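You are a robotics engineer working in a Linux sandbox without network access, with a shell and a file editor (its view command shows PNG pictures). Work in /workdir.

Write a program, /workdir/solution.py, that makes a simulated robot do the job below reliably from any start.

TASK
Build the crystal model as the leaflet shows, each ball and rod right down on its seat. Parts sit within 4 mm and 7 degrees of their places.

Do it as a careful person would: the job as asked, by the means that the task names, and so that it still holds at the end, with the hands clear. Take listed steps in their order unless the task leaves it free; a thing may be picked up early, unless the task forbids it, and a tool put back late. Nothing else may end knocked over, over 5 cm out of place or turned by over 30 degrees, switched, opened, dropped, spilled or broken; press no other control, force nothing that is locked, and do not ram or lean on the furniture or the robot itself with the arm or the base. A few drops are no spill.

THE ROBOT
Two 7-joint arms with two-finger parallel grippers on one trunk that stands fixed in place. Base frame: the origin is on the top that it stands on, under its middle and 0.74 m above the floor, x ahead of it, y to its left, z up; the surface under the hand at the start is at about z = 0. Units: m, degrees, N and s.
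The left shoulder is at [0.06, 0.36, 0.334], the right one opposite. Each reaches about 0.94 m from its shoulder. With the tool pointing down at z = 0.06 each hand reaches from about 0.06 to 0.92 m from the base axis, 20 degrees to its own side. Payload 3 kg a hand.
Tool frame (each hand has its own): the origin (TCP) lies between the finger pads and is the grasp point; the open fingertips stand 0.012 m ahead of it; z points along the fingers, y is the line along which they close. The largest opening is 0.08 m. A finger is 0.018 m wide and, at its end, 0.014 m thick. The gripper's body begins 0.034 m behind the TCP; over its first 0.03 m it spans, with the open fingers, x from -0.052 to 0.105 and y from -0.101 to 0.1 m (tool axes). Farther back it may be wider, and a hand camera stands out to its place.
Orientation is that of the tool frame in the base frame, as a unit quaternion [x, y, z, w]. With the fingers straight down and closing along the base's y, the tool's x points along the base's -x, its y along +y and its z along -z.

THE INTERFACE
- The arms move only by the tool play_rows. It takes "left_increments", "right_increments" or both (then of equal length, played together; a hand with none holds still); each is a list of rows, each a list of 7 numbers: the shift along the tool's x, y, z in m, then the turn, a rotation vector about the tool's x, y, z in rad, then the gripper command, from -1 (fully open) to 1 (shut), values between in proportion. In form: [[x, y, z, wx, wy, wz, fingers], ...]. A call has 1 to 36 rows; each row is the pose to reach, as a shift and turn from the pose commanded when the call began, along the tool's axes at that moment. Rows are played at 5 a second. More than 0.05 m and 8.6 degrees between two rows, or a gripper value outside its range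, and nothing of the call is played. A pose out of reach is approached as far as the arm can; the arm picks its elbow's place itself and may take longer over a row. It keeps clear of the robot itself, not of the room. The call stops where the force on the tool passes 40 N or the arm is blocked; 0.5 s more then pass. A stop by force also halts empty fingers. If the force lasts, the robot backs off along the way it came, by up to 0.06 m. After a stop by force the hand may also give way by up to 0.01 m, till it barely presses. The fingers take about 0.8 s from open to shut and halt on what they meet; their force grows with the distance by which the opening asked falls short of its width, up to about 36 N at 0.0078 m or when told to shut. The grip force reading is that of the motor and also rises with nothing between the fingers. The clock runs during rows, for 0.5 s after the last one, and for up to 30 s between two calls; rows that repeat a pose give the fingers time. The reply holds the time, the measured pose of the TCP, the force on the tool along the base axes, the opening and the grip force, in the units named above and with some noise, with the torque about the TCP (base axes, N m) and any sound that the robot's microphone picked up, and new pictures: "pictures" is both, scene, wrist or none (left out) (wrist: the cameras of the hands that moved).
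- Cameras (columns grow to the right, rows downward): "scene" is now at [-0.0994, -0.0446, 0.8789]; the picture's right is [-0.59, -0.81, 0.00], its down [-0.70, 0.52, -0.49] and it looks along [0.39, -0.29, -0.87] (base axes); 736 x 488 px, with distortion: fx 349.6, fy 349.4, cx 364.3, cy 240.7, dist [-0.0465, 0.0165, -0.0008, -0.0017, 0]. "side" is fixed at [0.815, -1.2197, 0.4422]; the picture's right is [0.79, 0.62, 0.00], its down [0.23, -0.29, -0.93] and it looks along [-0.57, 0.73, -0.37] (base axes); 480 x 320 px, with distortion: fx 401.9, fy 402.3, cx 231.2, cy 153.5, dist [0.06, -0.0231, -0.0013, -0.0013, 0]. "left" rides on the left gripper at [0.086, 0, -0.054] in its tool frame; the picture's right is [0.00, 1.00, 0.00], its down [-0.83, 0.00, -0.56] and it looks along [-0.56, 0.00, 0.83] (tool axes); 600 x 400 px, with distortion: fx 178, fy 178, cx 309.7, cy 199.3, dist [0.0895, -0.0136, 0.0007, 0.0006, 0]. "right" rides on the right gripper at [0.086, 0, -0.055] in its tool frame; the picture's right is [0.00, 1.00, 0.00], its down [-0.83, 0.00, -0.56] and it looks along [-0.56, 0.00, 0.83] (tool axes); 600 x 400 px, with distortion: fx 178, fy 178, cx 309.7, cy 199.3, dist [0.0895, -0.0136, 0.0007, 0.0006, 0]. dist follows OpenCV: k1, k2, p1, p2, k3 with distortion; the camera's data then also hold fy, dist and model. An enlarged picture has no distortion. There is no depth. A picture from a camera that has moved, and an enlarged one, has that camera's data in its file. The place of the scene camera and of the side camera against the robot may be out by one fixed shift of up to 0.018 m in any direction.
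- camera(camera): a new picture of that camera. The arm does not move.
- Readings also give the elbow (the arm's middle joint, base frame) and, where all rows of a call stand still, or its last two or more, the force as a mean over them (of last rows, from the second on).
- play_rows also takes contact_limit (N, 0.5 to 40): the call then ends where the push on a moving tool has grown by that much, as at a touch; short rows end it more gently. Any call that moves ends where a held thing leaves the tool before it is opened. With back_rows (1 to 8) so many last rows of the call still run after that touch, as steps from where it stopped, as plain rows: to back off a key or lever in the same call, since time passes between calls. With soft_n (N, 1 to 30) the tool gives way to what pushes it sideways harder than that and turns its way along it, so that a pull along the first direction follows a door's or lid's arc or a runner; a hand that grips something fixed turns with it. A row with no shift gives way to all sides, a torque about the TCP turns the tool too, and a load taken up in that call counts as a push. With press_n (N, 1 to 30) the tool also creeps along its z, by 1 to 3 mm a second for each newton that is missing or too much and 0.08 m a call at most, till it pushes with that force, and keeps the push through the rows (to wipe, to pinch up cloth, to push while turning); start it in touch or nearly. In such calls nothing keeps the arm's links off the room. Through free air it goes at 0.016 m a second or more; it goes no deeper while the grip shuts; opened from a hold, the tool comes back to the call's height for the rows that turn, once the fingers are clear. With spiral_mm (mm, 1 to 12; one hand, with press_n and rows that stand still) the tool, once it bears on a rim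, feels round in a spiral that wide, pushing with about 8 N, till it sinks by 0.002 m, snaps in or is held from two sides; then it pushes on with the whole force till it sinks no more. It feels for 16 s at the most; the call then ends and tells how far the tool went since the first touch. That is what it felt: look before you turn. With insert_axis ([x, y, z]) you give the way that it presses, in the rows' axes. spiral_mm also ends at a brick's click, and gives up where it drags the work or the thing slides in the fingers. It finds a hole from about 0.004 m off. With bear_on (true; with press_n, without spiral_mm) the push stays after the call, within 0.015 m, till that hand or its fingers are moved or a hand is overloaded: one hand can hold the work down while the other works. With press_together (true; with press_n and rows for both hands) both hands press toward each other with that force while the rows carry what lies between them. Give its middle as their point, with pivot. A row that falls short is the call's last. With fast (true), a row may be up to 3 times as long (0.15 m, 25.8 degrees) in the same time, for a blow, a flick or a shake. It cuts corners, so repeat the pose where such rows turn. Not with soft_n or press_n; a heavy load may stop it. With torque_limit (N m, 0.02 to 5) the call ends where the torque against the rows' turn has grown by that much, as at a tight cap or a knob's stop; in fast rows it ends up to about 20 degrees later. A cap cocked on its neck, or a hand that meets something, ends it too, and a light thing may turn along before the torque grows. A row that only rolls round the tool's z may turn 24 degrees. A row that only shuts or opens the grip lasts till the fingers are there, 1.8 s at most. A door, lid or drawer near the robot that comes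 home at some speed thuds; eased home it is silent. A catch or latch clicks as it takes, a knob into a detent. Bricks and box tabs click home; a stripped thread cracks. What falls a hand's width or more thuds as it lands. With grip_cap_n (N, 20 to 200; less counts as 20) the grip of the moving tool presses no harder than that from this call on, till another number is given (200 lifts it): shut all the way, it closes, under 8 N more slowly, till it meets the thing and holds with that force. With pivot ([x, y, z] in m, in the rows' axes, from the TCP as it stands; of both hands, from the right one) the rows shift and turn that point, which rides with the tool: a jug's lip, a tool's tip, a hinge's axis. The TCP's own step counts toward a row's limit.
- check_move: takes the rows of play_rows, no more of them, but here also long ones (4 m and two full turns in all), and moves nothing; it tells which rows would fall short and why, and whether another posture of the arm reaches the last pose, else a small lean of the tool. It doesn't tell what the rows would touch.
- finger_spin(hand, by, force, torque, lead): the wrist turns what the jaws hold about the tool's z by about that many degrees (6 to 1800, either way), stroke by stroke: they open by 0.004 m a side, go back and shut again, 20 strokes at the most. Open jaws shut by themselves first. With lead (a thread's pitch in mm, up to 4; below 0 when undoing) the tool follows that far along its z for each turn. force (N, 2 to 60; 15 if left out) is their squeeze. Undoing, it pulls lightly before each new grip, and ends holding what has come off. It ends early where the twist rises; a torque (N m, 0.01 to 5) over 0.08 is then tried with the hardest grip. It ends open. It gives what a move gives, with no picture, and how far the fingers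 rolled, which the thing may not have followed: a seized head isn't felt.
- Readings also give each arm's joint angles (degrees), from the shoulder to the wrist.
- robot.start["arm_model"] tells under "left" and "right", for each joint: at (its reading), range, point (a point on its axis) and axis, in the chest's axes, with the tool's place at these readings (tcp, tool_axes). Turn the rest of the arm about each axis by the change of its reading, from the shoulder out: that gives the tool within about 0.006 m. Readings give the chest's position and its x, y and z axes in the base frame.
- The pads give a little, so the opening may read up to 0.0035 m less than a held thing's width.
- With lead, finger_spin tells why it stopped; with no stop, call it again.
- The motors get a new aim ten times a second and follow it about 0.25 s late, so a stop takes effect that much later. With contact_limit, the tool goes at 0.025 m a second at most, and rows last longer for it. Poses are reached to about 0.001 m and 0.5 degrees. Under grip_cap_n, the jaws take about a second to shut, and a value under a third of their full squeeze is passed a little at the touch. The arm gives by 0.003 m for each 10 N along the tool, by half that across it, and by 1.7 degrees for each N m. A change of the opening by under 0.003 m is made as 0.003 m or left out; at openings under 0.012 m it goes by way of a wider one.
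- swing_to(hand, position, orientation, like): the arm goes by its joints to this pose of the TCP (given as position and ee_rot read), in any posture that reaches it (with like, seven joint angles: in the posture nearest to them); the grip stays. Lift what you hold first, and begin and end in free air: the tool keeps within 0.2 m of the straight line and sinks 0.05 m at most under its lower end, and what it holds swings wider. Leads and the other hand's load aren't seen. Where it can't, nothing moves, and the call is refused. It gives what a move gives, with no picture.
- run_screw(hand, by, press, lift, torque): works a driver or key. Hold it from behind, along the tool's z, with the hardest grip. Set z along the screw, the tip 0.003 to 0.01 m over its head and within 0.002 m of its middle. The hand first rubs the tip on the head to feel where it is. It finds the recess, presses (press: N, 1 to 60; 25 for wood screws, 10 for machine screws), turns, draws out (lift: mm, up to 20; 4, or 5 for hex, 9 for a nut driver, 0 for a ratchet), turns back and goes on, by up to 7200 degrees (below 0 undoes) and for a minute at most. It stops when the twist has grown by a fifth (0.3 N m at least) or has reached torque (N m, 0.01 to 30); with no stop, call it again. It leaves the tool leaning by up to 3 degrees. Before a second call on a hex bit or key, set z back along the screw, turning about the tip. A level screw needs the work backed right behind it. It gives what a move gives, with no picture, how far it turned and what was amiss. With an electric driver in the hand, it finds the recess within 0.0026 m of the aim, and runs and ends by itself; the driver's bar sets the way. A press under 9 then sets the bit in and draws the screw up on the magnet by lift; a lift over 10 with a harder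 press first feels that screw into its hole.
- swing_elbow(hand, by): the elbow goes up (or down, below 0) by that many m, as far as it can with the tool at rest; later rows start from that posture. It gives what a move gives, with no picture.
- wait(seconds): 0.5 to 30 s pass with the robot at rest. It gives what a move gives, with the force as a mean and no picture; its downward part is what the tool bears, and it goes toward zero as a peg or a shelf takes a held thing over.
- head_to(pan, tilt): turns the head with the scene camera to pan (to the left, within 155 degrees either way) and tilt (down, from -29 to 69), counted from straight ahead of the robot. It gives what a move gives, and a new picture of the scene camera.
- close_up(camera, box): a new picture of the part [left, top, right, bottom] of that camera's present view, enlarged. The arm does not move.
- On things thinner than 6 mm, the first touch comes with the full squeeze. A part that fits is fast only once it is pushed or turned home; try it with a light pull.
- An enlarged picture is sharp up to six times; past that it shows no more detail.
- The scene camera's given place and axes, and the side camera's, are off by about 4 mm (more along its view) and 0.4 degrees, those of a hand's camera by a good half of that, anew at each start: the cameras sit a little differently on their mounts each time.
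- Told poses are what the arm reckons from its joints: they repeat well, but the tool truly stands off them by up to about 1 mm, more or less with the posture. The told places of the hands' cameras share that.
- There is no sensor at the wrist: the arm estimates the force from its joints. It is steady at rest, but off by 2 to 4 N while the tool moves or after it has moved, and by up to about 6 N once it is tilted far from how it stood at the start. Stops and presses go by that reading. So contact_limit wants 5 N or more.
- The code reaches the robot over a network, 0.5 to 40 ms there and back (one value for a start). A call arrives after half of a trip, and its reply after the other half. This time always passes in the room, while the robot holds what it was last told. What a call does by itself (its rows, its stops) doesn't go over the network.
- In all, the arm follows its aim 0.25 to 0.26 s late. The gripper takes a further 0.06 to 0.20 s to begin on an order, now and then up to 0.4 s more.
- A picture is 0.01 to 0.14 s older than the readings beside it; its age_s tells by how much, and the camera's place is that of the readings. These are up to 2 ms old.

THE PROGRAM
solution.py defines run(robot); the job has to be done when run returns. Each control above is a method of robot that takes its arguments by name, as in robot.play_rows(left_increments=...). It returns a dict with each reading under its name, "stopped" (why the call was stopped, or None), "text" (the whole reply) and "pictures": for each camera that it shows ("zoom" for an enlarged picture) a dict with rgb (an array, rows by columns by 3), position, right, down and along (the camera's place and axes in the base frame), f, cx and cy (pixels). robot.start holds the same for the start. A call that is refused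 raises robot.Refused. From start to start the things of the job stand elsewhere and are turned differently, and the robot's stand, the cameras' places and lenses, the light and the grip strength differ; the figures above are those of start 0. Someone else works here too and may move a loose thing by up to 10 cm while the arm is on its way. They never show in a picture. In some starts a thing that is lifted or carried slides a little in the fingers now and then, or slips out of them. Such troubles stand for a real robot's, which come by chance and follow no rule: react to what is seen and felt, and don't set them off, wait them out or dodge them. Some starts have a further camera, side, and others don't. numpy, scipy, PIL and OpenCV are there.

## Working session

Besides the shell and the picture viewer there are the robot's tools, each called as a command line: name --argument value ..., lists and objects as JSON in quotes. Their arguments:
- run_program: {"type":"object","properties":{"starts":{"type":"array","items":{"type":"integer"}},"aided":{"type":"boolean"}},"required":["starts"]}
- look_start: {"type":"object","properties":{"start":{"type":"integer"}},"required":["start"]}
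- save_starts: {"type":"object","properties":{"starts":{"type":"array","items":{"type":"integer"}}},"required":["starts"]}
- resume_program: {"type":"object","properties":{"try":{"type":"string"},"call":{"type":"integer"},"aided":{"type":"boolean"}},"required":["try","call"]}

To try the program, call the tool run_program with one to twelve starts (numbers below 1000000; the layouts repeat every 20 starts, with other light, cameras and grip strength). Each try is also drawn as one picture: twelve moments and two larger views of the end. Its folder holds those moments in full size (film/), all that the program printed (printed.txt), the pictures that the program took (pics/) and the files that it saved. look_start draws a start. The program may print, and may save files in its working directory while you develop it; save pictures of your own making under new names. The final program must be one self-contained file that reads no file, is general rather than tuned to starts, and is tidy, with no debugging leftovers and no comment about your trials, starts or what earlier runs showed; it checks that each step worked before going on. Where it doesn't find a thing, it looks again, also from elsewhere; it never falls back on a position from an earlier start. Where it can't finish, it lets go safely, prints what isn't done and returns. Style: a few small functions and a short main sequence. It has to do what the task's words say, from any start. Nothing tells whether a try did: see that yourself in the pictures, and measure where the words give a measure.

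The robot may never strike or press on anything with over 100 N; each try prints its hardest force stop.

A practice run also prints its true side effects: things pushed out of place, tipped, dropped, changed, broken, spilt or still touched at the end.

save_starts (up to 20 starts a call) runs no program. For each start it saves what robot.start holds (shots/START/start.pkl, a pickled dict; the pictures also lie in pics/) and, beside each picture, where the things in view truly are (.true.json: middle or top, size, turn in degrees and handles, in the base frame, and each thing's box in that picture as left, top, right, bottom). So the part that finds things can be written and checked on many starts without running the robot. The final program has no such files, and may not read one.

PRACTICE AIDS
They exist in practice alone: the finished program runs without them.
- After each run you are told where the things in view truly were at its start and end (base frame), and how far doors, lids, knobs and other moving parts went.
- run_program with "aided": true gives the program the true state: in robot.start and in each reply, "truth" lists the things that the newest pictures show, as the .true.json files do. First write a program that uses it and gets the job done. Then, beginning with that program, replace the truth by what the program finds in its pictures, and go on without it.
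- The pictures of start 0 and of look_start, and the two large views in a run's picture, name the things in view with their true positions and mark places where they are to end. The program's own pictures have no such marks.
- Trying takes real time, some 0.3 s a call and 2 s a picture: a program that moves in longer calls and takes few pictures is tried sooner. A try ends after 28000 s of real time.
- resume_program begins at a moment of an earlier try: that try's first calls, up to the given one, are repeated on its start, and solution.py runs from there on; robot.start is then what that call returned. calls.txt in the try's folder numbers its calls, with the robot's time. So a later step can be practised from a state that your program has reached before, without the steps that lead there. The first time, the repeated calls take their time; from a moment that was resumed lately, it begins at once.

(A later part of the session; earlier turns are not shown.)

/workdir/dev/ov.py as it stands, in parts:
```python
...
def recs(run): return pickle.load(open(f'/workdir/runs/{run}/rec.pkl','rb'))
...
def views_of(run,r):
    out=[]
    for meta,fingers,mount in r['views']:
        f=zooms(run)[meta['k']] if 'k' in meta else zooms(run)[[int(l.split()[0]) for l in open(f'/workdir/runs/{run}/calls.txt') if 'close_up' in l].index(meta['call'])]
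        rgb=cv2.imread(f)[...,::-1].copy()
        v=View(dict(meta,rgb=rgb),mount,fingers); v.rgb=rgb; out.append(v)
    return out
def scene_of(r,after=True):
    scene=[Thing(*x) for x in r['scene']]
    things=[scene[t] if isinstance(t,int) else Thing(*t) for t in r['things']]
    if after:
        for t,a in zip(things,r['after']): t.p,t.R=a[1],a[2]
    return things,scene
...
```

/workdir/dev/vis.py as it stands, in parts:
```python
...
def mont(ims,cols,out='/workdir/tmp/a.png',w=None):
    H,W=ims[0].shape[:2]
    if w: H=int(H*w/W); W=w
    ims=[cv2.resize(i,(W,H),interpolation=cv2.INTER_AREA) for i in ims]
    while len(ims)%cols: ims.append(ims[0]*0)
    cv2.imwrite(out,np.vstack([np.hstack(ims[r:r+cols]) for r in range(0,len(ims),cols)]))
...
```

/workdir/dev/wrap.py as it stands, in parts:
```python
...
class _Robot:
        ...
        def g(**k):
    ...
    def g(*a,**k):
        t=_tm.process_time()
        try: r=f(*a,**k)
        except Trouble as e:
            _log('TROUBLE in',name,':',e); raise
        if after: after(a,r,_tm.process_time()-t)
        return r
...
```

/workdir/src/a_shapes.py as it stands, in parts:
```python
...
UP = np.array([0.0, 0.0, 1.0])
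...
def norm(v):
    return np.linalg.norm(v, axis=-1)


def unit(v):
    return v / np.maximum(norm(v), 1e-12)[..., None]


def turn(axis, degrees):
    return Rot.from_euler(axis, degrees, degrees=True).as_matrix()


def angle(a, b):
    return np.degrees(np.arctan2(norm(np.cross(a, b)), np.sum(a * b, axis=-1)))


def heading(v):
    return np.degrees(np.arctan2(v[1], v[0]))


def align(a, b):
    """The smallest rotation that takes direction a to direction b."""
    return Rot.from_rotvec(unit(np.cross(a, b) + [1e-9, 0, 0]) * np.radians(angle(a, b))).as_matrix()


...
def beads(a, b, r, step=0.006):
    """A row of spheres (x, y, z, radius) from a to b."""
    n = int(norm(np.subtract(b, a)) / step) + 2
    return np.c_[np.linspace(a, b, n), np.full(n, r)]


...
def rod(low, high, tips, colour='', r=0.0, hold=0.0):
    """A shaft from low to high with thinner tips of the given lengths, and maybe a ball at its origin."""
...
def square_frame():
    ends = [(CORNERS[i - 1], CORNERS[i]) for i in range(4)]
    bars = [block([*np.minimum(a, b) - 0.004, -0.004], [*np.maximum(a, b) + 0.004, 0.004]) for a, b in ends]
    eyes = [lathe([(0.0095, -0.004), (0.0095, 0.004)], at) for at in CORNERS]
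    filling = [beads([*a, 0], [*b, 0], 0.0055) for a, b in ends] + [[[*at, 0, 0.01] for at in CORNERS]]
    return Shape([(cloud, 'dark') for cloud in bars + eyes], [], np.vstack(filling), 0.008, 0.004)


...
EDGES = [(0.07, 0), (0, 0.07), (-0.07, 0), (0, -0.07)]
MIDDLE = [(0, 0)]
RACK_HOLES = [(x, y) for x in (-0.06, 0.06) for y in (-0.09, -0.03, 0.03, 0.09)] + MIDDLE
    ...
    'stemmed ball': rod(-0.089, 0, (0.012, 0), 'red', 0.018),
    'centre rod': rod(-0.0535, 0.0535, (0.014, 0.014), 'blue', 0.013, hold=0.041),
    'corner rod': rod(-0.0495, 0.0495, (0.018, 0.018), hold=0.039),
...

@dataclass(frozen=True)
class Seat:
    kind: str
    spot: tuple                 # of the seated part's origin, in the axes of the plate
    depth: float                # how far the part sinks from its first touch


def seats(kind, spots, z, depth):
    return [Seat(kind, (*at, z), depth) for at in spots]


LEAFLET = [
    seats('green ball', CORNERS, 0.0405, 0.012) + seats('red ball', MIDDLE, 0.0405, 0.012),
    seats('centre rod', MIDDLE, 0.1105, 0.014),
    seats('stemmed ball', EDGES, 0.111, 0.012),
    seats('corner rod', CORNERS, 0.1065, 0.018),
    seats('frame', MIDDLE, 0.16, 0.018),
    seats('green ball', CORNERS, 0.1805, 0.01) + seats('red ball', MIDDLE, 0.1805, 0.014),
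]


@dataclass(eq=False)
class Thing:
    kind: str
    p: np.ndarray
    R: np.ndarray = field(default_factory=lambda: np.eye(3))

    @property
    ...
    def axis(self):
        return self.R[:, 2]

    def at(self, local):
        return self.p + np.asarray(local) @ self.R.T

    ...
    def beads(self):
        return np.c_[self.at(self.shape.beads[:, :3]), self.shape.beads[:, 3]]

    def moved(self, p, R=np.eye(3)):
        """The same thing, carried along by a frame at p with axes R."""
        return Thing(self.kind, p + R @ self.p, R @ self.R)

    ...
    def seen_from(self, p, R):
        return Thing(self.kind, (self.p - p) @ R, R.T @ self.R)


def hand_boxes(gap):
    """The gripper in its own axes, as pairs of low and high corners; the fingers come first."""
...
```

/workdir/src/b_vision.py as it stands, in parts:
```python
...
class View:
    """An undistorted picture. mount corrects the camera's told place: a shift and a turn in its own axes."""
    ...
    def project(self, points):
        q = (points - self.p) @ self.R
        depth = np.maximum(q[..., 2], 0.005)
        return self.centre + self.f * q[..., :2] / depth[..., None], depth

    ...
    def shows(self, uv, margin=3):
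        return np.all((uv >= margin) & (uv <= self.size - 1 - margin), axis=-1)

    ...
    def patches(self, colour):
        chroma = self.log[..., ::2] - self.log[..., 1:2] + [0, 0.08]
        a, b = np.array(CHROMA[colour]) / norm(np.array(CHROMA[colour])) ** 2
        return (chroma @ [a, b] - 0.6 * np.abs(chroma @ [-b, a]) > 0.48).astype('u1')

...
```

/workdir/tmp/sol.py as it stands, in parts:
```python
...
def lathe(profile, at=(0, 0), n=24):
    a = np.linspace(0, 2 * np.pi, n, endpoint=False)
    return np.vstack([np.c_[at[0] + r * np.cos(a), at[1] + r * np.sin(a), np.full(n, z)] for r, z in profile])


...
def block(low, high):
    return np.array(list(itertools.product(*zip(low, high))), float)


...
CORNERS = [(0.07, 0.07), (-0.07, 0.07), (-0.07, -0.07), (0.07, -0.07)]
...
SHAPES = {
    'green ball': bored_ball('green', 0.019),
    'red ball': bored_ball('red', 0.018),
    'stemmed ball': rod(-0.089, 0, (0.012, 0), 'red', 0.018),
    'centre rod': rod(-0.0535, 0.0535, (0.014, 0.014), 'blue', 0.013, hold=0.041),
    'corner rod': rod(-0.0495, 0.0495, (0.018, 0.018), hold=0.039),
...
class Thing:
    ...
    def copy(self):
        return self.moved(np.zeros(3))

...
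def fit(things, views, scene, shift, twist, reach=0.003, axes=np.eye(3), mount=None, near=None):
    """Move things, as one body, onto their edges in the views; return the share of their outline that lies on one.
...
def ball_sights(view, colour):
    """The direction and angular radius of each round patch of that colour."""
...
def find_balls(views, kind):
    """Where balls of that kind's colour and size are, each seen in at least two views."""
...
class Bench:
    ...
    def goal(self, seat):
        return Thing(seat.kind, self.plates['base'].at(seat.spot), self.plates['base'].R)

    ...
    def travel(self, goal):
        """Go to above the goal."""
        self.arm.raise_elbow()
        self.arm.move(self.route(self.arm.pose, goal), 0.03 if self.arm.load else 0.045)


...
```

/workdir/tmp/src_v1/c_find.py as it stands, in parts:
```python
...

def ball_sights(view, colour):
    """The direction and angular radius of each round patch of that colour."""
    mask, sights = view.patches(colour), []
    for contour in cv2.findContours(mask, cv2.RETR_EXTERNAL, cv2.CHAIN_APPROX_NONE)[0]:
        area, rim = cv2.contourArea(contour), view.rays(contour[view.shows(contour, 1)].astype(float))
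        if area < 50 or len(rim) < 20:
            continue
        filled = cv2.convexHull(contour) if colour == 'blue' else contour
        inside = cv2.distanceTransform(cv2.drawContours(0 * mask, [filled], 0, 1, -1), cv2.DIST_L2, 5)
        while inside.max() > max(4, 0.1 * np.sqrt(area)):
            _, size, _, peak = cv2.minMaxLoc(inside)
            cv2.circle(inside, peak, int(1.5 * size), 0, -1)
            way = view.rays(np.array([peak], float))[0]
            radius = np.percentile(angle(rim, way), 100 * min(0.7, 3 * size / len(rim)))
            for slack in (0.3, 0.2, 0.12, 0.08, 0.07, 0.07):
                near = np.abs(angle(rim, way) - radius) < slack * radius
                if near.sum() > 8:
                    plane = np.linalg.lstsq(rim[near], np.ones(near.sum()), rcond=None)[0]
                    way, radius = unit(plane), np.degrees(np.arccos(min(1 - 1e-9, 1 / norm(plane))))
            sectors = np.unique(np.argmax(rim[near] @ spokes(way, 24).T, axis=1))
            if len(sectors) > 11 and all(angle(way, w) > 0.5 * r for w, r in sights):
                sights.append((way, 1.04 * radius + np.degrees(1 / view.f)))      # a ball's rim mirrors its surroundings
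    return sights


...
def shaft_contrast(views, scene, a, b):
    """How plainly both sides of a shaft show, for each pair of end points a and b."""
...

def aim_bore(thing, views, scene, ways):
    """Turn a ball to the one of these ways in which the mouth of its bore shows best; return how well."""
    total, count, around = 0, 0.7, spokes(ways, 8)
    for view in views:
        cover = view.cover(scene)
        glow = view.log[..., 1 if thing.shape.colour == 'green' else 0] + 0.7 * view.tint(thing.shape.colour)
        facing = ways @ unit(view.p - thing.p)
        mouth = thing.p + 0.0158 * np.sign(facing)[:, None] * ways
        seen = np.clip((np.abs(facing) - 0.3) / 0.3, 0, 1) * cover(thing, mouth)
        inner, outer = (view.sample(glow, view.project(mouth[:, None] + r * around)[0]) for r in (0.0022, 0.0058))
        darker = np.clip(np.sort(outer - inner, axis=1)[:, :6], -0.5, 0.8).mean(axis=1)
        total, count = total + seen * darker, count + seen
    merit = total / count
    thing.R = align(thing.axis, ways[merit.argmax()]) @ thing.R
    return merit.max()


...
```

View /workdir/tmp/a.png

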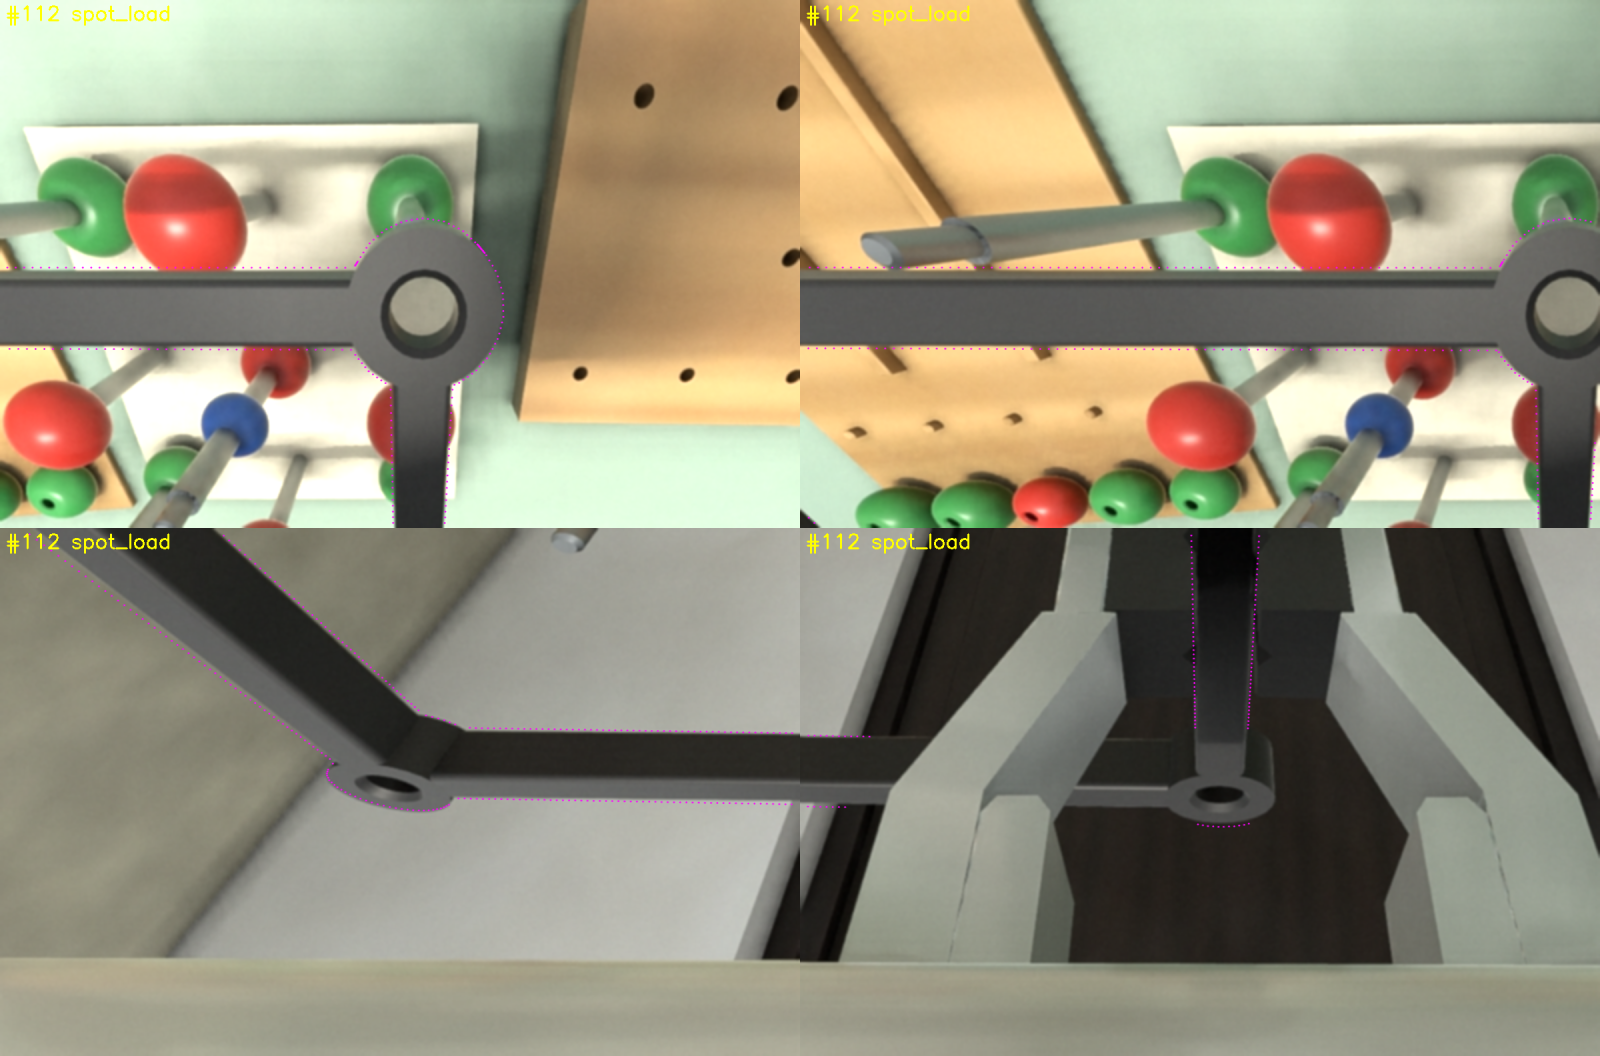

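```bash
cd /workdir; cat > tmp/t14.py <<'E'
import sys,re; sys.path.insert(0,'dev'); sys.path.insert(0,'tmp')
from ov import *
import sol
D=[]
for run in ['014_start5','014_start17','014_start18','013_start13']:
    for r in recs(run):
        if r['who'] in('spot_load','spot_part','put') and r['after'][0][0]=='frame': D.append((r,views_of(run,r)))
def mk(w,h,c,r,eh,tone):
    ends = [(CORNERS[i - 1], CORNERS[i]) for i in range(4)]
    bars=[np.vstack([block([*np.minimum(a,b)-x,-z],[*np.maximum(a,b)+x,z]) for x,z in ((w,h-c),(w-c,h))]) for a,b in ends]
    eyes=[lathe([(r,-eh),(r,eh)],at) for at in CORNERS]
    sol.SHAPES['frame'].solids=[(c,tone) for c in bars+eyes]
for par in [(4,4,0,9.5,4,'dark'),(4,4,0,9.5,4,'metal'),(4,4,.6,9.5,4,'dark'),(4,4,.6,9,4,'dark'),(4,4,.6,9,4,'metal'),(4,4,1,9,4,'metal'),(3.7,4,.4,9,4,'metal'),(4,3.6,.4,9,4,'metal'),(3.7,3.7,.4,9,4,'metal'),(4,4,.6,8.7,4,'metal')]:
    mk(*[x/1e3 for x in par[:5]],par[5]); S={}
    for r,V in D:
        things,scene=scene_of(r); S.setdefault(r['who'],[]).append(fit(things,V,scene,*r['args']))
    print(par,{k:(round(np.mean(v),2),round(min(v),2)) for k,v in S.items()},flush=True)
E
python3 tmp/t14.py
```

```text
(4, 4, 0, 9.5, 4, 'dark') {'spot_part': (np.float64(0.66), np.float64(0.6)), 'spot_load': (np.float64(0.68), np.float64(0.6)), 'put': (np.float64(0.6), np.float64(0.54))}
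(4, 4, 0, 9.5, 4, 'metal') {'spot_part': (np.float64(0.7), np.float64(0.65)), 'spot_load': (np.float64(0.76), np.float64(0.71)), 'put': (np.float64(0.75), np.float64(0.71))}
(4, 4, 0.6, 9.5, 4, 'dark') {'spot_part': (np.float64(0.93), np.float64(0.88)), 'spot_load': (np.float64(0.83), np.float64(0.71)), 'put': (np.float64(0.83), np.float64(0.73))}
(4, 4, 0.6, 9, 4, 'dark') {'spot_part': (np.float64(0.52), np.float64(0.48)), 'spot_load': (np.float64(0.67), np.float64(0.61)), 'put': (np.float64(0.55), np.float64(0.52))}
(4, 4, 0.6, 9, 4, 'metal') {'spot_part': (np.float64(0.54), np.float64(0.51)), 'spot_load': (np.float64(0.76), np.float64(0.7)), 'put': (np.float64(0.6), np.float64(0.57))}
(4, 4, 1, 9, 4, 'metal') {'spot_part': (np.float64(0.76), np.float64(0.74)), 'spot_load': (np.float64(0.75), np.float64(0.71)), 'put': (np.float64(0.72), np.float64(0.7))}
(3.7, 4, 0.4, 9, 4, 'metal') {'spot_part': (np.float64(0.61), np.float64(0.49)), 'spot_load': (np.float64(0.74), np.float64(0.65)), 'put': (np.float64(0.61), np.float64(0.46))}
(4, 3.6, 0.4, 9, 4, 'metal') {'spot_part': (np.float64(0.73), np.float64(0.7)), 'spot_load': (np.float64(0.68), np.float64(0.6)), 'put': (np.float64(0.61), np.float64(0.58))}
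(3.7, 3.7, 0.4, 9, 4, 'metal') {'spot_part': (np.float64(0.8), np.float64(0.77)), 'spot_load': (np.float64(0.82), np.float64(0.78)), 'put': (np.float64(0.81), np.float64(0.72))}
(4, 4, 0.6, 8.7, 4, 'metal') {'spot_part': (np.float64(0.54), np.float64(0.52)), 'spot_load': (np.float64(0.71), np.float64(0.68)), 'put': (np.float64(0.58), np.float64(0.55))}
```

```bash
cd /workdir; sed -i "s/^for par in .*/for par in [(4,4,.6,9.5,4,'metal'),(4,4,.8,9.5,4,'metal'),(4,4,.8,9.5,3.8,'metal'),(4,4,1,9.5,3.8,'metal'),(4,4,.8,9.6,3.8,'metal'),(4,4,.8,9.4,3.8,'metal'),(4,4,.8,9.5,3.6,'metal'),(3.8,3.8,.4,9.5,3.8,'metal'),(3.75,3.6,0,9.5,3.8,'metal')]:/" tmp/t14.py; python3 tmp/t14.py | sed 's/np.float64//g'
```

```text
(4, 4, 0.6, 9.5, 4, 'metal') {'spot_part': ((0.96), (0.92)), 'spot_load': ((0.92), (0.87)), 'put': ((0.98), (0.94))}
(4, 4, 0.8, 9.5, 4, 'metal') {'spot_part': ((0.97), (0.96)), 'spot_load': ((0.96), (0.94)), 'put': ((0.97), (0.96))}
(4, 4, 0.8, 9.5, 3.8, 'metal') {'spot_part': ((0.92), (0.88)), 'spot_load': ((0.89), (0.85)), 'put': ((0.96), (0.94))}
(4, 4, 1, 9.5, 3.8, 'metal') {'spot_part': ((0.88), (0.82)), 'spot_load': ((0.88), (0.82)), 'put': ((0.85), (0.79))}
(4, 4, 0.8, 9.6, 3.8, 'metal') {'spot_part': ((0.95), (0.92)), 'spot_load': ((0.9), (0.85)), 'put': ((0.97), (0.94))}
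(4, 4, 0.8, 9.4, 3.8, 'metal') {'spot_part': ((0.87), (0.81)), 'spot_load': ((0.86), (0.84)), 'put': ((0.91), (0.87))}
(4, 4, 0.8, 9.5, 3.6, 'metal') {'spot_part': ((0.77), (0.74)), 'spot_load': ((0.85), (0.82)), 'put': ((0.85), (0.82))}
(3.8, 3.8, 0.4, 9.5, 3.8, 'metal') {'spot_part': ((0.98), (0.96)), 'spot_load': ((0.92), (0.86)), 'put': ((0.97), (0.96))}
(3.75, 3.6, 0, 9.5, 3.8, 'metal') {'spot_part': ((0.98), (0.95)), 'spot_load': ((0.95), (0.9)), 'put': ((0.95), (0.88))}
```

```bash
cd /workdir; python3 - <<'E'
import re,numpy as np
for run in ['014_start5','014_start17','014_start18','014_start6']:
    line=run+': '
    last=None
    for l in open(f'runs/{run}/log.txt'):
        m=re.search(r'q \[(.*?)\] elb \[(.*?)\]',l)
        if m: last=(np.array(m[1].split(),int),np.array(m[2].split(),float))
        if 'TOOK' in l or 'PUT' in l: line+=f"{'T' if 'TOOK' in l else 'P'}{last[0][2]}/{last[1][2]:.2f} "
        if 'swing_elbow' in l and m: line+=f"S{last[0][2]} "
    print(line)
E
grep -h -i "out of reach" runs/014_*/log.txt | head -3 | cut -c120-520; grep -h "swing_elbow" runs/014_start5/log.txt | head -3 | cut -c1-420
```

```text
014_start5: S14 T-11/0.55 P65/0.62 S65 T112/0.48 S118 P82/0.60 S48 T40/0.55 P89/0.52 S64 T38/0.52 P111/0.65 S124 T114/0.54 S127 P98/0.63 S97 T73/0.55 S15 P-8/0.64 T-86/0.64 S-83 P-72/0.59 S-37 T47/0.65 S47 P-46/0.60 S-40 T-32/0.66 P-57/0.63 S-31 T-16/0.66 P-30/0.66 T14/0.66 P-45/0.57 S-11 T47/0.62 S35 P-8/0.64 T38/0.63 P22/0.66 T66/0.54 S63 P54/0.65 S35 T19/0.58 P32/0.61 T29/0.57 P38/0.61 T18/0.53 P17/0.62 T19/0.56 P25/0.62 T14/0.59 P25/0.63 T10/0.53 P19/0.65 
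014_start17: T15/0.57 P62/0.63 S62 T45/0.57 S32 P43/0.65 S22 T20/0.56 P51/0.65 S51 T31/0.61 P68/0.65 S68 T26/0.54 P56/0.65 S56 T68/0.58 S14 P-9/0.65 T-88/0.54 S-51 P-12/0.65 T65/0.63 S42 P26/0.65 T44/0.66 S44 P4/0.66 T40/0.65 P18/0.66 T55/0.64 S30 P51/0.55 S10 T32/0.65 P-8/0.65 T51/0.61 S41 P29/0.66 T51/0.61 S37 P11/0.65 T-1/0.60 P31/0.61 T26/0.54 P36/0.60 T28/0.59 P24/0.62 T24/0.57 P29/0.61 T22/0.52 P38/0.64 T23/0.55 P34/0.65 
014_start18: T-4/0.56 P-95/0.58 S-138 T-141/0.56 S-157 P-86/0.65 S-86 T-130/0.49 S-160 P-111/0.64 S-111 T-142/0.49 S-154 P-112/0.61 S-123 T-140/0.58 S-146 P-133/0.61 S-146 T-113/0.58 S-136 P-122/0.63 S-148 T-125/0.65 S-135 P-134/0.64 S-156 T-111/0.64 S-128 P-127/0.64 S-160 T-124/0.65 S-134 P-125/0.65 S-125 T-100/0.63 S-120 P-119/0.65 S-119 T-104/0.55 S-116 P-121/0.57 S-151 T-105/0.50 S-123 P-114/0.61 S-135 T-109/0.54 S-137 P-112/0.65 S-112 T-123/0.60 S-155 P-127/0.63 S-127 T-141/0.56 S-157 P-134/0.63 S-149 T-142/0.53 S-156 P-140/0.61 S-158 T-142/0.49 S-156 P-135/0.63 S-151 T-141/0.52 S-155 P-136/0.64 S-157 T-141/0.55 S-159 P-125/0.65 S-138 T-142/0.47 S-154 P-114/0.65 
014_start6: T-22/0.57 P-94/0.45 S-94 T-76/0.41 S-11 P-93/0.59 S-109 T-34/0.56 P-121/0.65 S-139 T-135/0.61 S-142 P-72/0.65 S-60 S-9 T0/0.60 P5/0.65 T24/0.66 P-1/0.65 T-57/0.65 S-48 P-58/0.60 S-24 S48 S24 T17/0.66 P-27/0.64 T-14/0.66 S-21 T24/0.64 P-2/0.49 T-53/0.63 S-28 P-35/0.62 T34/0.65 P-10/0.65 T44/0.63 S30 P10/0.66 T37/0.64 P9/0.66 T-5/0.60 
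 0.11 -0.27  0.65]  ['right hand out of reach, approached as far as the arm can: row 1']
 0.17 -0.59  0.54]  ['right hand out of reach, approached as far as the arm can: row 1']
 0.02 -0.35  0.66]  ['right hand out of reach, approached as far as the arm can: row 1']
[  14   16.6]   swing_elbow 0  (432.0 -349.4 370.9)  F [-1.8, -0.5, 2.2] gap 0.0801 q [-14 -21  14 132   4  88  -3] elb [ 0.03 -0.33  0.66]  ['right hand out of reach, approached as far as the arm can: row 1']
[  51   78.6]   swing_elbow 0  (238.7 -423.9 108.5)  F [-1.7, -0.7, 1.6] gap 0.0497 q [-73 -31  65 174  40  58 -21] elb [ 0.09 -0.21  0.62]  ['right hand out of reach, approached as far as the arm can: row 1']
[  60   90.7]   swing_elbow 0  (398.5 -717.7 67.7)  F [-1.1, -1.1, 3.3] gap 0.0357 q [-163  -47  118  127   54   54  -37] elb [ 0.33 -0.36  0.52]  ['right hand out of reach, approached as far as the arm can: row 1']
```

```bash
cd /workdir; python3 - <<'E'
s=open('src/a_shapes.py').read()
s=s.replace('''    bars = [block([*np.minimum(a, b) - 0.004, -0.004], [*np.maximum(a, b) + 0.004, 0.004]) for a, b in ends]''','''    bars = [block([*np.minimum(a, b) - 0.0037, -0.0036], [*np.maximum(a, b) + 0.0037, 0.0036]) for a, b in ends]''')
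s=s.replace("lathe([(0.0095, -0.004), (0.0095, 0.004)], at)","lathe([(0.0095, -0.0039), (0.0095, 0.0039)], at)")
s=s.replace("[(cloud, 'dark') for cloud in bars + eyes]","[(cloud, 'metal') for cloud in bars + eyes]")
open('src/a_shapes.py','w').write(s)
E
cat > tmp/t15.py <<'E'
import sys; sys.path.insert(0,'dev')
from ov import *
r=recs('014_start7')[2]; V=views_of('014_start7',r); sc=scene_of(r)[1]
rack=[t for t in sc if t.kind=='rack'][0]; c=rack.at((0,0,0.0785)); ims=[]
for v in V:
    uv=v.project(c)[0]
    if v.shows(uv,25):
        u,w=uv.astype(int); m=v.patches('blue')
        a=v.rgb[w-25:w+25,u-25:u+25,::-1]; b=np.repeat(m[w-25:w+25,u-25:u+25,None]*255,3,2)
        ims.append(np.vstack([a,b]).repeat(4,0).repeat(4,1)); print([ (round(angle(way,unit(c-v.p)),1),round(0.013/np.sin(np.radians(r))/norm(c-v.p),2)) for way,r in ball_sights(v,'blue')])
mont(ims,len(ims))
print(find_balls(V,'centre rod'))
E
python3 tmp/t15.py | sed 's/np.float64//g'
```

```text
[]
[((0.0), (1.01))]
[((0.0), (1.03))]
[]
```

View /workdir/tmp/a.png

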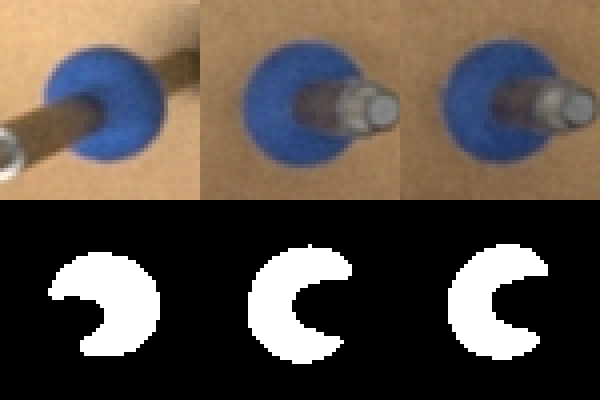

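```bash
cd /workdir; python3 - <<'E'
s=open('src/c_find.py').read()
s=s.replace('''    mask, sights = view.patches(colour), []
    for contour in cv2.findContours(mask, cv2.RETR_EXTERNAL, cv2.CHAIN_APPROX_NONE)[0]:
''','''    mask, sights = view.patches(colour), []
    for contour in contours(mask) if colour == 'blue' else ():      # its shaft cuts into the blue ball's patch
        cv2.fillConvexPoly(mask, cv2.convexHull(contour), 1)
    for contour in contours(mask):
''')
s=s.replace('''        filled = cv2.convexHull(contour) if colour == 'blue' else contour
        inside = cv2.distanceTransform(cv2.drawContours(0 * mask, [filled], 0, 1, -1), cv2.DIST_L2, 5)
''','''        inside = cv2.distanceTransform(cv2.drawContours(0 * mask, [contour], 0, 1, -1), cv2.DIST_L2, 5)
''')
s=s.replace('''def ball_sights(''','''def contours(mask):
    return cv2.findContours(mask, cv2.RETR_EXTERNAL, cv2.CHAIN_APPROX_NONE)[0]


def ball_sights(''')
s=s.replace('''def aim_bore(''','''def shaft_guesses(view, views, scene):
    """Corner rods that would explain the plainest straight streaks of a view that nothing known explains."""
    lines = cv2.createLineSegmentDetector().detect(np.uint8(view.root.mean(axis=2) * 16))[0]
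    ends = np.zeros((0, 2, 2)) if lines is None else lines.reshape(-1, 2, 2)
    rays = view.rays(ends[norm(ends[:, 0] - ends[:, 1]) > 15].reshape(-1, 2)).reshape(-1, 2, 3)
    across = unit(np.cross(rays[:, :1], rays[:, 1:])) * 0.005 / view.p[2]
    rays = np.vstack([rays + k * across for k in (-1.3, -1, -0.5, 0, 0.5, 1, 1.3)])
    rays = rays[np.all(rays[..., 2] < -0.3, axis=1)]

    def reach(ray, z):
        return view.p + ray * (z - view.p[2]) / ray[..., 2:]

    merit = shaft_contrast([view], scene, reach(rays[:, 0], 0.03), reach(rays[:, 1], 0.03)) if len(rays) else np.zeros(0)
    heights = np.array(list(itertools.product(np.arange(0.005, 0.16, 0.004), repeat=2)))
    for _ in range(min(6, len(rays))):
        pair = rays[merit.argmax()]
        merit[angle(rays, pair).max(axis=1) < 2.5] = -1
        a, b = reach(pair[0], heights[:, :1]), reach(pair[1], heights[:, 1:])
        fits = (norm(a - b) > 0.03) & (norm(a - b) < 0.135) & (heights.min(axis=1) < 0.08)
        if fits.any():
            a, b = a[fits], b[fits]
            plain = shaft_contrast(views, scene, a, b)
            a, b = a[plain.argmax()], b[plain.argmax()]
            yield plain.max(), Thing('corner rod', (a + b) / 2, align(UP, (a - b) * np.sign(a[2] - b[2] + 1e-9)))


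def find_shaft(views, scene):
    """A corner rod that lies or leans anywhere; or None."""
    guesses = sorted((g for view in views for g in shaft_guesses(view, views, scene)), key=lambda g: -g[0])
    rods = [rod.moved(slide * rod.axis) for _, rod in guesses[:8] for slide in np.arange(-0.03, 0.031, 0.006)]
    shares = [fit([rod], views, scene, 0.003, 3) for rod in rods]
    return rods[np.argmax(shares)] if max(shares, default=0) > 0.55 else None


def aim_bore(''')
open('src/c_find.py','w').write(s)

s=open('src/a_shapes.py').read()
a=s.index('@dataclass(frozen=True)'); b=s.index('@dataclass(eq=False)')
s=s[:a]+'''@dataclass(frozen=True)
class Seat:
    kind: str
    spot: tuple                 # of the seated part's origin, in the axes of its plate
    depth: float                # how far the part sinks from its first touch
    plate: str


def seats(kind, spots, z, depth, plate='base'):
    return [Seat(kind, (*at, z), depth, plate) for at in spots]


LEAFLET = [
    seats('green ball', CORNERS, 0.0405, 0.012) + seats('red ball', MIDDLE, 0.0405, 0.012),
    seats('centre rod', MIDDLE, 0.1105, 0.014),
    seats('stemmed ball', EDGES, 0.111, 0.012),
    seats('corner rod', CORNERS, 0.1065, 0.018),
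    seats('frame', MIDDLE, 0.16, 0.018),
    seats('green ball', CORNERS, 0.1805, 0.01) + seats('red ball', MIDDLE, 0.1805, 0.014),
]
SPARE = [                       # where a part can be set down on the way
    *seats('stemmed ball', RACK_HOLES, 0.114, 0.012, 'rack'), *seats('corner rod', RACK_HOLES, 0.0745, 0.018, 'rack'),
    *seats('centre rod', RACK_HOLES, 0.0785, 0.014, 'rack'), *seats('frame', [(-0.058, 0)], 0.021, 0.008, 'tray'),
    *(seat for kind in ('green ball', 'red ball') for seat in seats(kind, [(-0.03, 0), (-0.085, 0)], 0.0245, 0.008, 'tray'))]


'''+s[b:]
open('src/a_shapes.py','w').write(s)
E
python3 tmp/t15.py | sed 's/np.float64//g' | cut -c1-150
cat > src/d_arm.py <<'E'


# ---------------------------------------------------------------- the arm

SHOULDER = np.array([0.06, -0.36, 0.0])
DOWN = turn('y', 180)
WRIST = 0.207                   # from the TCP back to the wrist


class Trouble(Exception):
    """A step did not go as planned."""


def tool(yaw, tilt=0.0):
    """The fingers point down, then lean by tilt with the camera's side up."""
    return turn('z', yaw) @ DOWN @ turn('y', tilt)


def raised(pose, height):
    return pose[0] + height * UP, pose[1]


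def radius(p):
    """The distance from the arm's column."""
    return norm((p - SHOULDER)[..., :2])


def wrist_yaw(p, R):
    """How far the hand is turned about the upright against its bearing from the arm's column."""
    upright = R @ DOWN.T
    yaw = np.arctan2(upright[..., 1, 0] - upright[..., 0, 1], upright[..., 0, 0] + upright[..., 1, 1])
    return (np.degrees(yaw) - heading(p - SHOULDER) + 135) % 360 - 135


def posture(p, R):
    """A pose as its distance and bearing from the arm's column, its yaw against that bearing, and its lean."""
    bearing, yaw = heading(p - SHOULDER), wrist_yaw(p, R)
    return np.r_[radius(p), bearing, yaw, Rot.from_matrix(turn('z', -bearing - yaw) @ R @ DOWN.T).as_rotvec()]


def sweep(start, goal, z):
    """Poses at height z from above one pose to above another, round the column and within the wrist's travel."""
    a, b = posture(*start), posture(*goal)
    least = min([0.29] + [radius(p - WRIST * R[:, 2]) for p, R in (start, goal)])
    count = int(max(norm(goal[0] - start[0]) / 0.03, abs(b[1] + b[2] - a[1] - a[2]) / 12, norm(b[3:] - a[3:]) / 0.2))
    poses = []
    for r, bearing, yaw, *lean in np.linspace(a, b, count + 2):
        R, out = turn('z', bearing + yaw) @ Rot.from_rotvec(lean).as_matrix() @ DOWN, turn('z', bearing)[:, 0]
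        p = SHOULDER + r * out + z * UP
        poses.append((p + out * max(0.0, least - radius(p - WRIST * R[:, 2])), R))
    return poses


class Arm:
    """The right arm with its camera, and what it holds (in the tool's axes)."""

    def __init__(self, robot):
        self.robot, self.state = robot, robot.start
        self.opening, self.load, self.mount = 0.08, None, np.zeros(6)
        self.lens = robot.start['pictures'].get('right') or robot.camera(camera='right')['pictures']['right']
        eye = np.array(self.lens['position']), np.array([self.lens[k] for k in ('right', 'down', 'along')]).T
        self.eye = Thing('camera', *eye).seen_from(*self.pose)

    @property
    def pose(self):
        return np.array(self.state['right_position']), Rot.from_quat(self.state['right_ee_rot']).as_matrix()

    @property
    def gap(self):
        return self.state['right_finger_gap']

    def held(self):
        return [self.load.moved(*self.pose)] if self.load else []

    def note(self, reply):
        """Take in the readings after a move."""
        self.state = reply
        if self.load and self.gap < 0.4 * self.load.shape.width:
            kind, self.load = self.load.kind, None
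            raise Trouble(f'the {kind} slipped out of the fingers')

    def rows(self, poses):
        p0, R0 = self.pose
        fingers = float(np.clip(1 - self.opening / 0.04, -1, 1))
        return [[*((p - p0) @ R0).tolist(), *Rot.from_matrix(R0.T @ R).as_rotvec().tolist(), fingers] for p, R in poses]

    def play(self, poses, **limits):
        self.note(self.robot.play_rows(right_increments=self.rows(poses), **limits))

    def follow(self, poses, step=0.04, **limits):
        """Go through the poses, by at most step a row, and come to rest; returns why it was stopped, if it was."""
        steps = []
        for (p0, R0), (p1, R1) in zip([self.pose] + poses, poses):
            spin = Rot.from_matrix(R0.T @ R1).as_rotvec()
            n = int(max(norm(p1 - p0) / step, np.degrees(norm(spin)) / 7)) + 1
            steps += [(p0 + (p1 - p0) * k / n, R0 @ Rot.from_rotvec(spin * k / n).as_matrix()) for k in range(1, n + 1)]
        steps.append(steps[-1])
        while steps:
            turned = np.array([norm(row[3:6]) for row in self.rows(steps[:36])])
            count = int(np.argmax(np.r_[turned > 2.8, True]))
            self.play(steps[:count], **limits)
            if self.state['stopped']:
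                return self.state['stopped']
            p, R = steps[count - 1]
            if 'out of reach' in self.state['text'] and norm(self.pose[0] - p) + 0.1 * norm((self.pose[1] - R).ravel()) > 0.005:
                raise Trouble('a pose was out of reach')
            steps = steps[count:]
        return None

    def move(self, poses, step=0.04, **limits):
        stopped = self.follow(poses, step, **limits)
        if stopped:
            raise Trouble(f'a move was stopped: {stopped}')

    def reaches(self, poses):
        """Whether the arm can go through these poses from where it is."""
        keys = [poses[i] for i in np.unique(np.linspace(0, len(poses) - 1, 36).round().astype(int))]
        try:
            return 'every row is in reach' in self.robot.check_move(right_increments=self.rows(keys))['text']
        except self.robot.Refused:
            return False

    def unwind(self, beyond):
        """When the upper arm has rolled beyond that angle, rise and take up an easy posture again."""
        if abs(self.state['right_joint angles'][2]) > beyond:
            self.move([raised(self.pose, max(0.0, 0.38 - self.pose[0][2]))])
            try:
                self.note(self.robot.swing_to(hand='right', position=[0.43, -0.55, 0.38], like=[-27, -10, 0, 122, 0, 86, -27],
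                                              orientation=Rot.from_matrix(tool(0, 19)).as_quat().tolist()))
            except self.robot.Refused:
                pass

    def grip(self, opening):
        self.opening = opening
        self.play([self.pose] * 2)

    def picture(self, box):
        p, R = self.pose
        fingers = [p + block(*corners) @ R.T for corners in hand_boxes(self.gap)[:5]]
        reply = self.robot.close_up(camera='right', box=[int(edge) for edge in box])
        return View(reply['pictures']['zoom'], self.mount, fingers)

    def look(self, points, margin=6):
        """An enlarged picture of the part of the camera's view that holds these points."""
        q = self.eye.moved(*self.pose).local(points)
        xy = np.clip(q[:, :2] / np.maximum(q[:, 2:], 0.01), -1.5, 1.5)
        squared, k = np.sum(xy ** 2, axis=1, keepdims=True), self.lens.get('dist', (0, 0))
        uv = self.lens['f'] * xy * (1 + k[0] * squared + k[1] * squared ** 2) + [self.lens['cx'], self.lens['cy']]
        size = np.array(self.lens['rgb'].shape[1::-1])
        low, high = np.clip(uv.min(axis=0) - margin, 0, size), np.clip(uv.max(axis=0) + margin, 0, size)
        half = size * np.clip(np.max((high - low) / size), 1 / 6, 1) / 2
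        middle = np.clip((low + high) / 2, half, size - half)
        return self.picture([*(middle - half), *(middle + half)])

    def viewpoint(self, target, yaw, tilt, distance):
        """The pose from which the camera has the target a little above the middle of its picture."""
        R = tool(yaw, tilt)
        return target - R @ (self.eye.p + distance * self.eye.R @ unit(np.array([0, -0.4, 1]))), R
E
cat > src/e_plan.py <<'E'


# ---------------------------------------------------------------- choosing grips and ways

OPENING = {'green ball': 0.05, 'red ball': 0.048, 'stemmed ball': 0.048, 'centre rod': 0.024, 'corner rod': 0.024,
           'frame': 0.02}


def box_distance(points, box):
    return norm(np.maximum(np.maximum(box[0] - points, points - box[1]), 0))


def clearance(P, R, gap, things, load=None):
    """For each pose, the room that the gripper and its load have among the things; flat tops count 2 mm more."""
    boxes, spheres = hand_boxes(gap), np.vstack([t.beads() for t in things])
    spheres = spheres[box_distance(spheres[:, :3], (P.min(axis=0), P.max(axis=0))) < 0.33]
    local = spheres[:, :3] @ R - P[:, None] @ R
    pose, sphere = np.nonzero((np.abs(local[..., 0] - 0.025) < 0.13) & (np.abs(local[..., 1]) < 0.15) & (local[..., 2] < 0.06))
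    room = np.full(len(P), 0.04)
    np.minimum.at(room, pose, np.min([box_distance(local[pose, sphere], box) for box in boxes], axis=0) - spheres[sphere, 3])
    own = np.vstack([np.c_[block(*box), np.full(8, -0.002)] for box in boxes] + ([load.beads()] if load else []))
    for bead in load.beads()[::2] if load else ():
        room = np.minimum(room, np.min(norm(local - bead[:3]) - spheres[:, 3], axis=1, initial=1) - bead[3])
    points = P[:, None] + own[:, :3] @ R.transpose(0, 2, 1)
    heights = [points[..., 2]] + [box_distance(t.local(points), t.shape.box) for t in things if t.shape.box is not None]
    return np.minimum(room, np.min(np.array(heights) - own[:, 3], axis=(0, 2)))


def strain(P, R):
    """How awkward each pose is for the arm: 0 for an easy one, infinite beyond its travel."""
    wrist, yaw = radius(P - WRIST * R[..., 2]), wrist_yaw(P, R)
    cost = (np.maximum(0.3 - wrist, 0) / 0.03) ** 2 + (np.maximum(wrist - 0.68, 0) / 0.05) ** 2 + ((yaw - 40) / 150) ** 4
    possible = (wrist > 0.262) & (yaw > -98) & (yaw < 178) & (R[:, 2, 2] < 0.3) & (np.abs(R[:, 2, 1]) < 0.55)
    return np.where(possible, cost + 3 * np.abs(R[:, 2, 1]), np.inf)


def hand_poses(load, part, things):
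    """The poses that have the load where that part is and can be reached from above, each after its cost."""
    if part.kind == 'frame':
        turns = part.R @ turn('z', np.arange(0, 360, 90)[:, None])
    else:
        slant = turn('z', heading(part.axis)) @ turn('y', angle(part.axis, UP))
        turns = slant @ turn('z', np.arange(0, 360, 10)[:, None])
    if part.kind != 'stemmed ball' and part.axis[2] < 0.9:      # either end can be its top
        turns = np.vstack([turns, turns @ turn('x', 180)])
    R = turns @ load.R.T
    P = part.p - R @ load.p
    cost = strain(P, R)
    P, R, cost = P[cost < np.inf], R[cost < np.inf], cost[cost < np.inf]

    def room(among, lifts):
        stack = np.vstack([P + lift * UP for lift in lifts]), np.vstack([R] * len(lifts))
        return clearance(*stack, OPENING[part.kind], among).reshape(len(lifts), -1).min(axis=0)

    if not len(P):
        return []
    free = room([t for t in things if t is not part], (0, 0.02, 0.05))
    cost += 3 * (np.maximum(0.014 - free, 0) / 0.01) ** 2 + 5 * (free < 0.004)
    good = (free > 0.002) & (room([part], (0.006, 0.012, 0.02, 0.03)) > 0.001)
    return [(cost[i], (P[i], R[i])) for i in np.argsort(cost) if good[i]]


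def holds(kind):
    """The ways in which the fingers can hold a part of that kind, as its poses in the tool's axes."""
    shape, part = SHAPES[kind], Thing(kind, np.zeros(3))
    spots, tilts, rolls, depths = [(0, 0, shape.hold)], range(-72, 100, 6), (0, -10, 10, -18, 18), (0.003, 0.008)
    if shape.hold:
        rolls, depths = [0], [0.003, 0.007]
    if kind == 'frame':
        spots, tilts, rolls, depths = [(0, 0.07, 0), (0, -0.07, 0)], (0, 8, 15, 28), [0], (0.003, 0.0095)
    turns = [tool(0, tilt) @ turn('x', roll) for tilt in tilts for roll in rolls]
    return [part.seen_from(spot - depth * R[:, 2], R) for R in turns for spot in spots for depth in depths]


def awkwardness(load):
    """A hold is the worse the more the hand leans, the shallower it is and the less of the load the camera sees."""
    cost = (angle(load.axis, -UP) / 60) ** 2 + 0.3 * (load.axis[0] < -0.1)
    cost += 0.5 * (load.at([0, 0, load.shape.hold])[2] > 0.006)
    if load.shape.stems:
        tilt = np.degrees(np.arctan2(load.axis[0], -load.axis[2]))
        cost += np.clip((tilt - 19) / 8, 0, 2) ** 2
    return cost


def yaw_cost(a, b):
    return abs(wrist_yaw(*a) - wrist_yaw(*b)) / 400


def transfers(parts, goal, things):
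    """Plans (cost, part, grip, load, placing) to bring a part to the goal; parts maps each to a cost of its own."""
    fixed = [t for t in things if t not in parts or norm(t.p - goal.p) > 0.12]
    options = [(load, hand_poses(load, goal, fixed)[:3]) for load in holds(goal.kind)]
    options = sorted((o for o in options if o[1]), key=lambda o: awkwardness(o[0]) + o[1][0][0])
    plans, counts = [], dict.fromkeys(parts, 0)
    for (load, placings), part in itertools.product(options, parts):
        if counts[part] < 14:
            grips = hand_poses(load, part, things)[:3]
            counts[part] += bool(grips)
            plans += [(parts[part] + awkwardness(load) + a + b + yaw_cost(grip, placing), part, grip, load, placing)
                      for a, grip in grips for b, placing in placings]
    return sorted(plans, key=lambda plan: plan[0])


def seat_pose(load, goal, R):
    """The pose of the hand, turned as little as can be from R, that has its load at the goal."""
    R = align(R @ load.axis, goal.axis) @ R
    if load.kind == 'frame':
        R = turn('z', (heading(goal.R[:, 0]) - heading(R @ load.R[:, 0]) + 45) % 90 - 45) @ R
    return goal.p - R @ load.p, R


def route(start, goal, gap, things, load=None):
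    """Poses that lead straight up from the start, across as low as leaves room, and straight down to the goal."""
    lowest = max(start[0][2], goal[0][2])
    for z in np.arange(lowest, max(0.42, lowest + 0.001), 0.015):
        across = sweep(start, goal, z)
        if clearance(*map(np.array, zip(*across)), gap, things, load).min() > 0.028:
            break
    return across[:1] + across + across[-1:] + [goal]
E
sed -i 's/    return np.degrees(np.arctan2(v\[1\], v\[0\]))/    return np.degrees(np.arctan2(v[..., 1], v[..., 0]))/' src/a_shapes.py
```

```text
[]
[((0.0), (1.0))]
[((0.0), (1.02))]
[]
```

```bash
cd /workdir; wc -l src/*.py; sed -n 1,45p src/c_find.py; cat tmp/t15.py; grep -n "def heading" -A2 src/a_shapes.py; tail -12 src/e_plan.py
```

```text
  224 src/a_shapes.py
  190 src/b_vision.py
  181 src/c_find.py
  158 src/d_arm.py
  119 src/e_plan.py
  282 src/f_job.py
 1154 total


# ---------------------------------------------------------------- finding things

AREA = np.array([[0.02, -1.16], [0.66, 0.1]])       # the part of the table that is searched
CELL = 0.002


def contours(mask):
    return cv2.findContours(mask, cv2.RETR_EXTERNAL, cv2.CHAIN_APPROX_NONE)[0]


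def ball_sights(view, colour):
    """The direction and angular radius of each round patch of that colour."""
    mask, sights = view.patches(colour), []
    for contour in contours(mask) if colour == 'blue' else ():      # its shaft cuts into the blue ball's patch
        cv2.fillConvexPoly(mask, cv2.convexHull(contour), 1)
    for contour in contours(mask):
        area, rim = cv2.contourArea(contour), view.rays(contour[view.shows(contour, 1)].astype(float))
        if area < 50 or len(rim) < 20:
            continue
        inside = cv2.distanceTransform(cv2.drawContours(0 * mask, [contour], 0, 1, -1), cv2.DIST_L2, 5)
        while inside.max() > max(4, 0.1 * np.sqrt(area)):
            _, size, _, peak = cv2.minMaxLoc(inside)
            cv2.circle(inside, peak, int(1.5 * size), 0, -1)
            way = view.rays(np.array([peak], float))[0]
            radius = np.percentile(angle(rim, way), 100 * min(0.7, 3 * size / len(rim)))
            for slack in (0.3, 0.2, 0.12, 0.08, 0.07, 0.07):
                near = np.abs(angle(rim, way) - radius) < slack * radius
                if near.sum() > 8:
                    plane = np.linalg.lstsq(rim[near], np.ones(near.sum()), rcond=None)[0]
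                    way, radius = unit(plane), np.degrees(np.arccos(min(1 - 1e-9, 1 / norm(plane))))
            sectors = np.unique(np.argmax(rim[near] @ spokes(way, 24).T, axis=1))
            if len(sectors) > 11 and all(angle(way, w) > 0.5 * r for w, r in sights):
                sights.append((way, 1.04 * radius + np.degrees(1 / view.f)))      # a ball's rim mirrors its surroundings
    return sights


def find_balls(views, kind):
    """Where balls of that kind's colour and size are, each seen in at least two views."""
    shape = SHAPES[kind]
    sights = [(v, way, shape.radius / np.sin(np.radians(radius)))
              for v in views for way, radius in ball_sights(v, shape.colour)]
    if not sights:
        return []
import sys; sys.path.insert(0,'dev')
from ov import *
r=recs('014_start7')[2]; V=views_of('014_start7',r); sc=scene_of(r)[1]
rack=[t for t in sc if t.kind=='rack'][0]; c=rack.at((0,0,0.0785)); ims=[]
for v in V:
    uv=v.project(c)[0]
    if v.shows(uv,25):
        u,w=uv.astype(int); m=v.patches('blue')
        a=v.rgb[w-25:w+25,u-25:u+25,::-1]; b=np.repeat(m[w-25:w+25,u-25:u+25,None]*255,3,2)
        ims.append(np.vstack([a,b]).repeat(4,0).repeat(4,1)); print([ (round(angle(way,unit(c-v.p)),1),round(0.013/np.sin(np.radians(r))/norm(c-v.p),2)) for way,r in ball_sights(v,'blue')])
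mont(ims,len(ims))
print(find_balls(V,'centre rod'))
34:def heading(v):
35-    return np.degrees(np.arctan2(v[..., 1], v[..., 0]))
36-
        R = turn('z', (heading(goal.R[:, 0]) - heading(R @ load.R[:, 0]) + 45) % 90 - 45) @ R
    return goal.p - R @ load.p, R


def route(start, goal, gap, things, load=None):
    """Poses that lead straight up from the start, across as low as leaves room, and straight down to the goal."""
    lowest = max(start[0][2], goal[0][2])
    for z in np.arange(lowest, max(0.42, lowest + 0.001), 0.015):
        across = sweep(start, goal, z)
        if clearance(*map(np.array, zip(*across)), gap, things, load).min() > 0.028:
            break
    return across[:1] + across + across[-1:] + [goal]
```

```bash
cd /workdir; cat >> tmp/t15.py <<'E'
v=[v for v in V if v.shows(v.project(c)[0],25)][0]; m=v.patches('blue')
print(v.project(c)[0],[(cv2.contourArea(k),cv2.boundingRect(k)) for k in contours(m) if cv2.contourArea(k)>30])
mont([v.rgb[...,::-1].copy(),np.repeat(m[...,None]*255,3,2)],2)
E
python3 tmp/t15.py | sed 's/np.float64//g' | cut -c1-250
```

```text
[]
[((0.0), (1.0))]
[((0.0), (1.02))]
[]
[153.9222 246.4186] [(410.0, (140, 234, 28, 26))]
```

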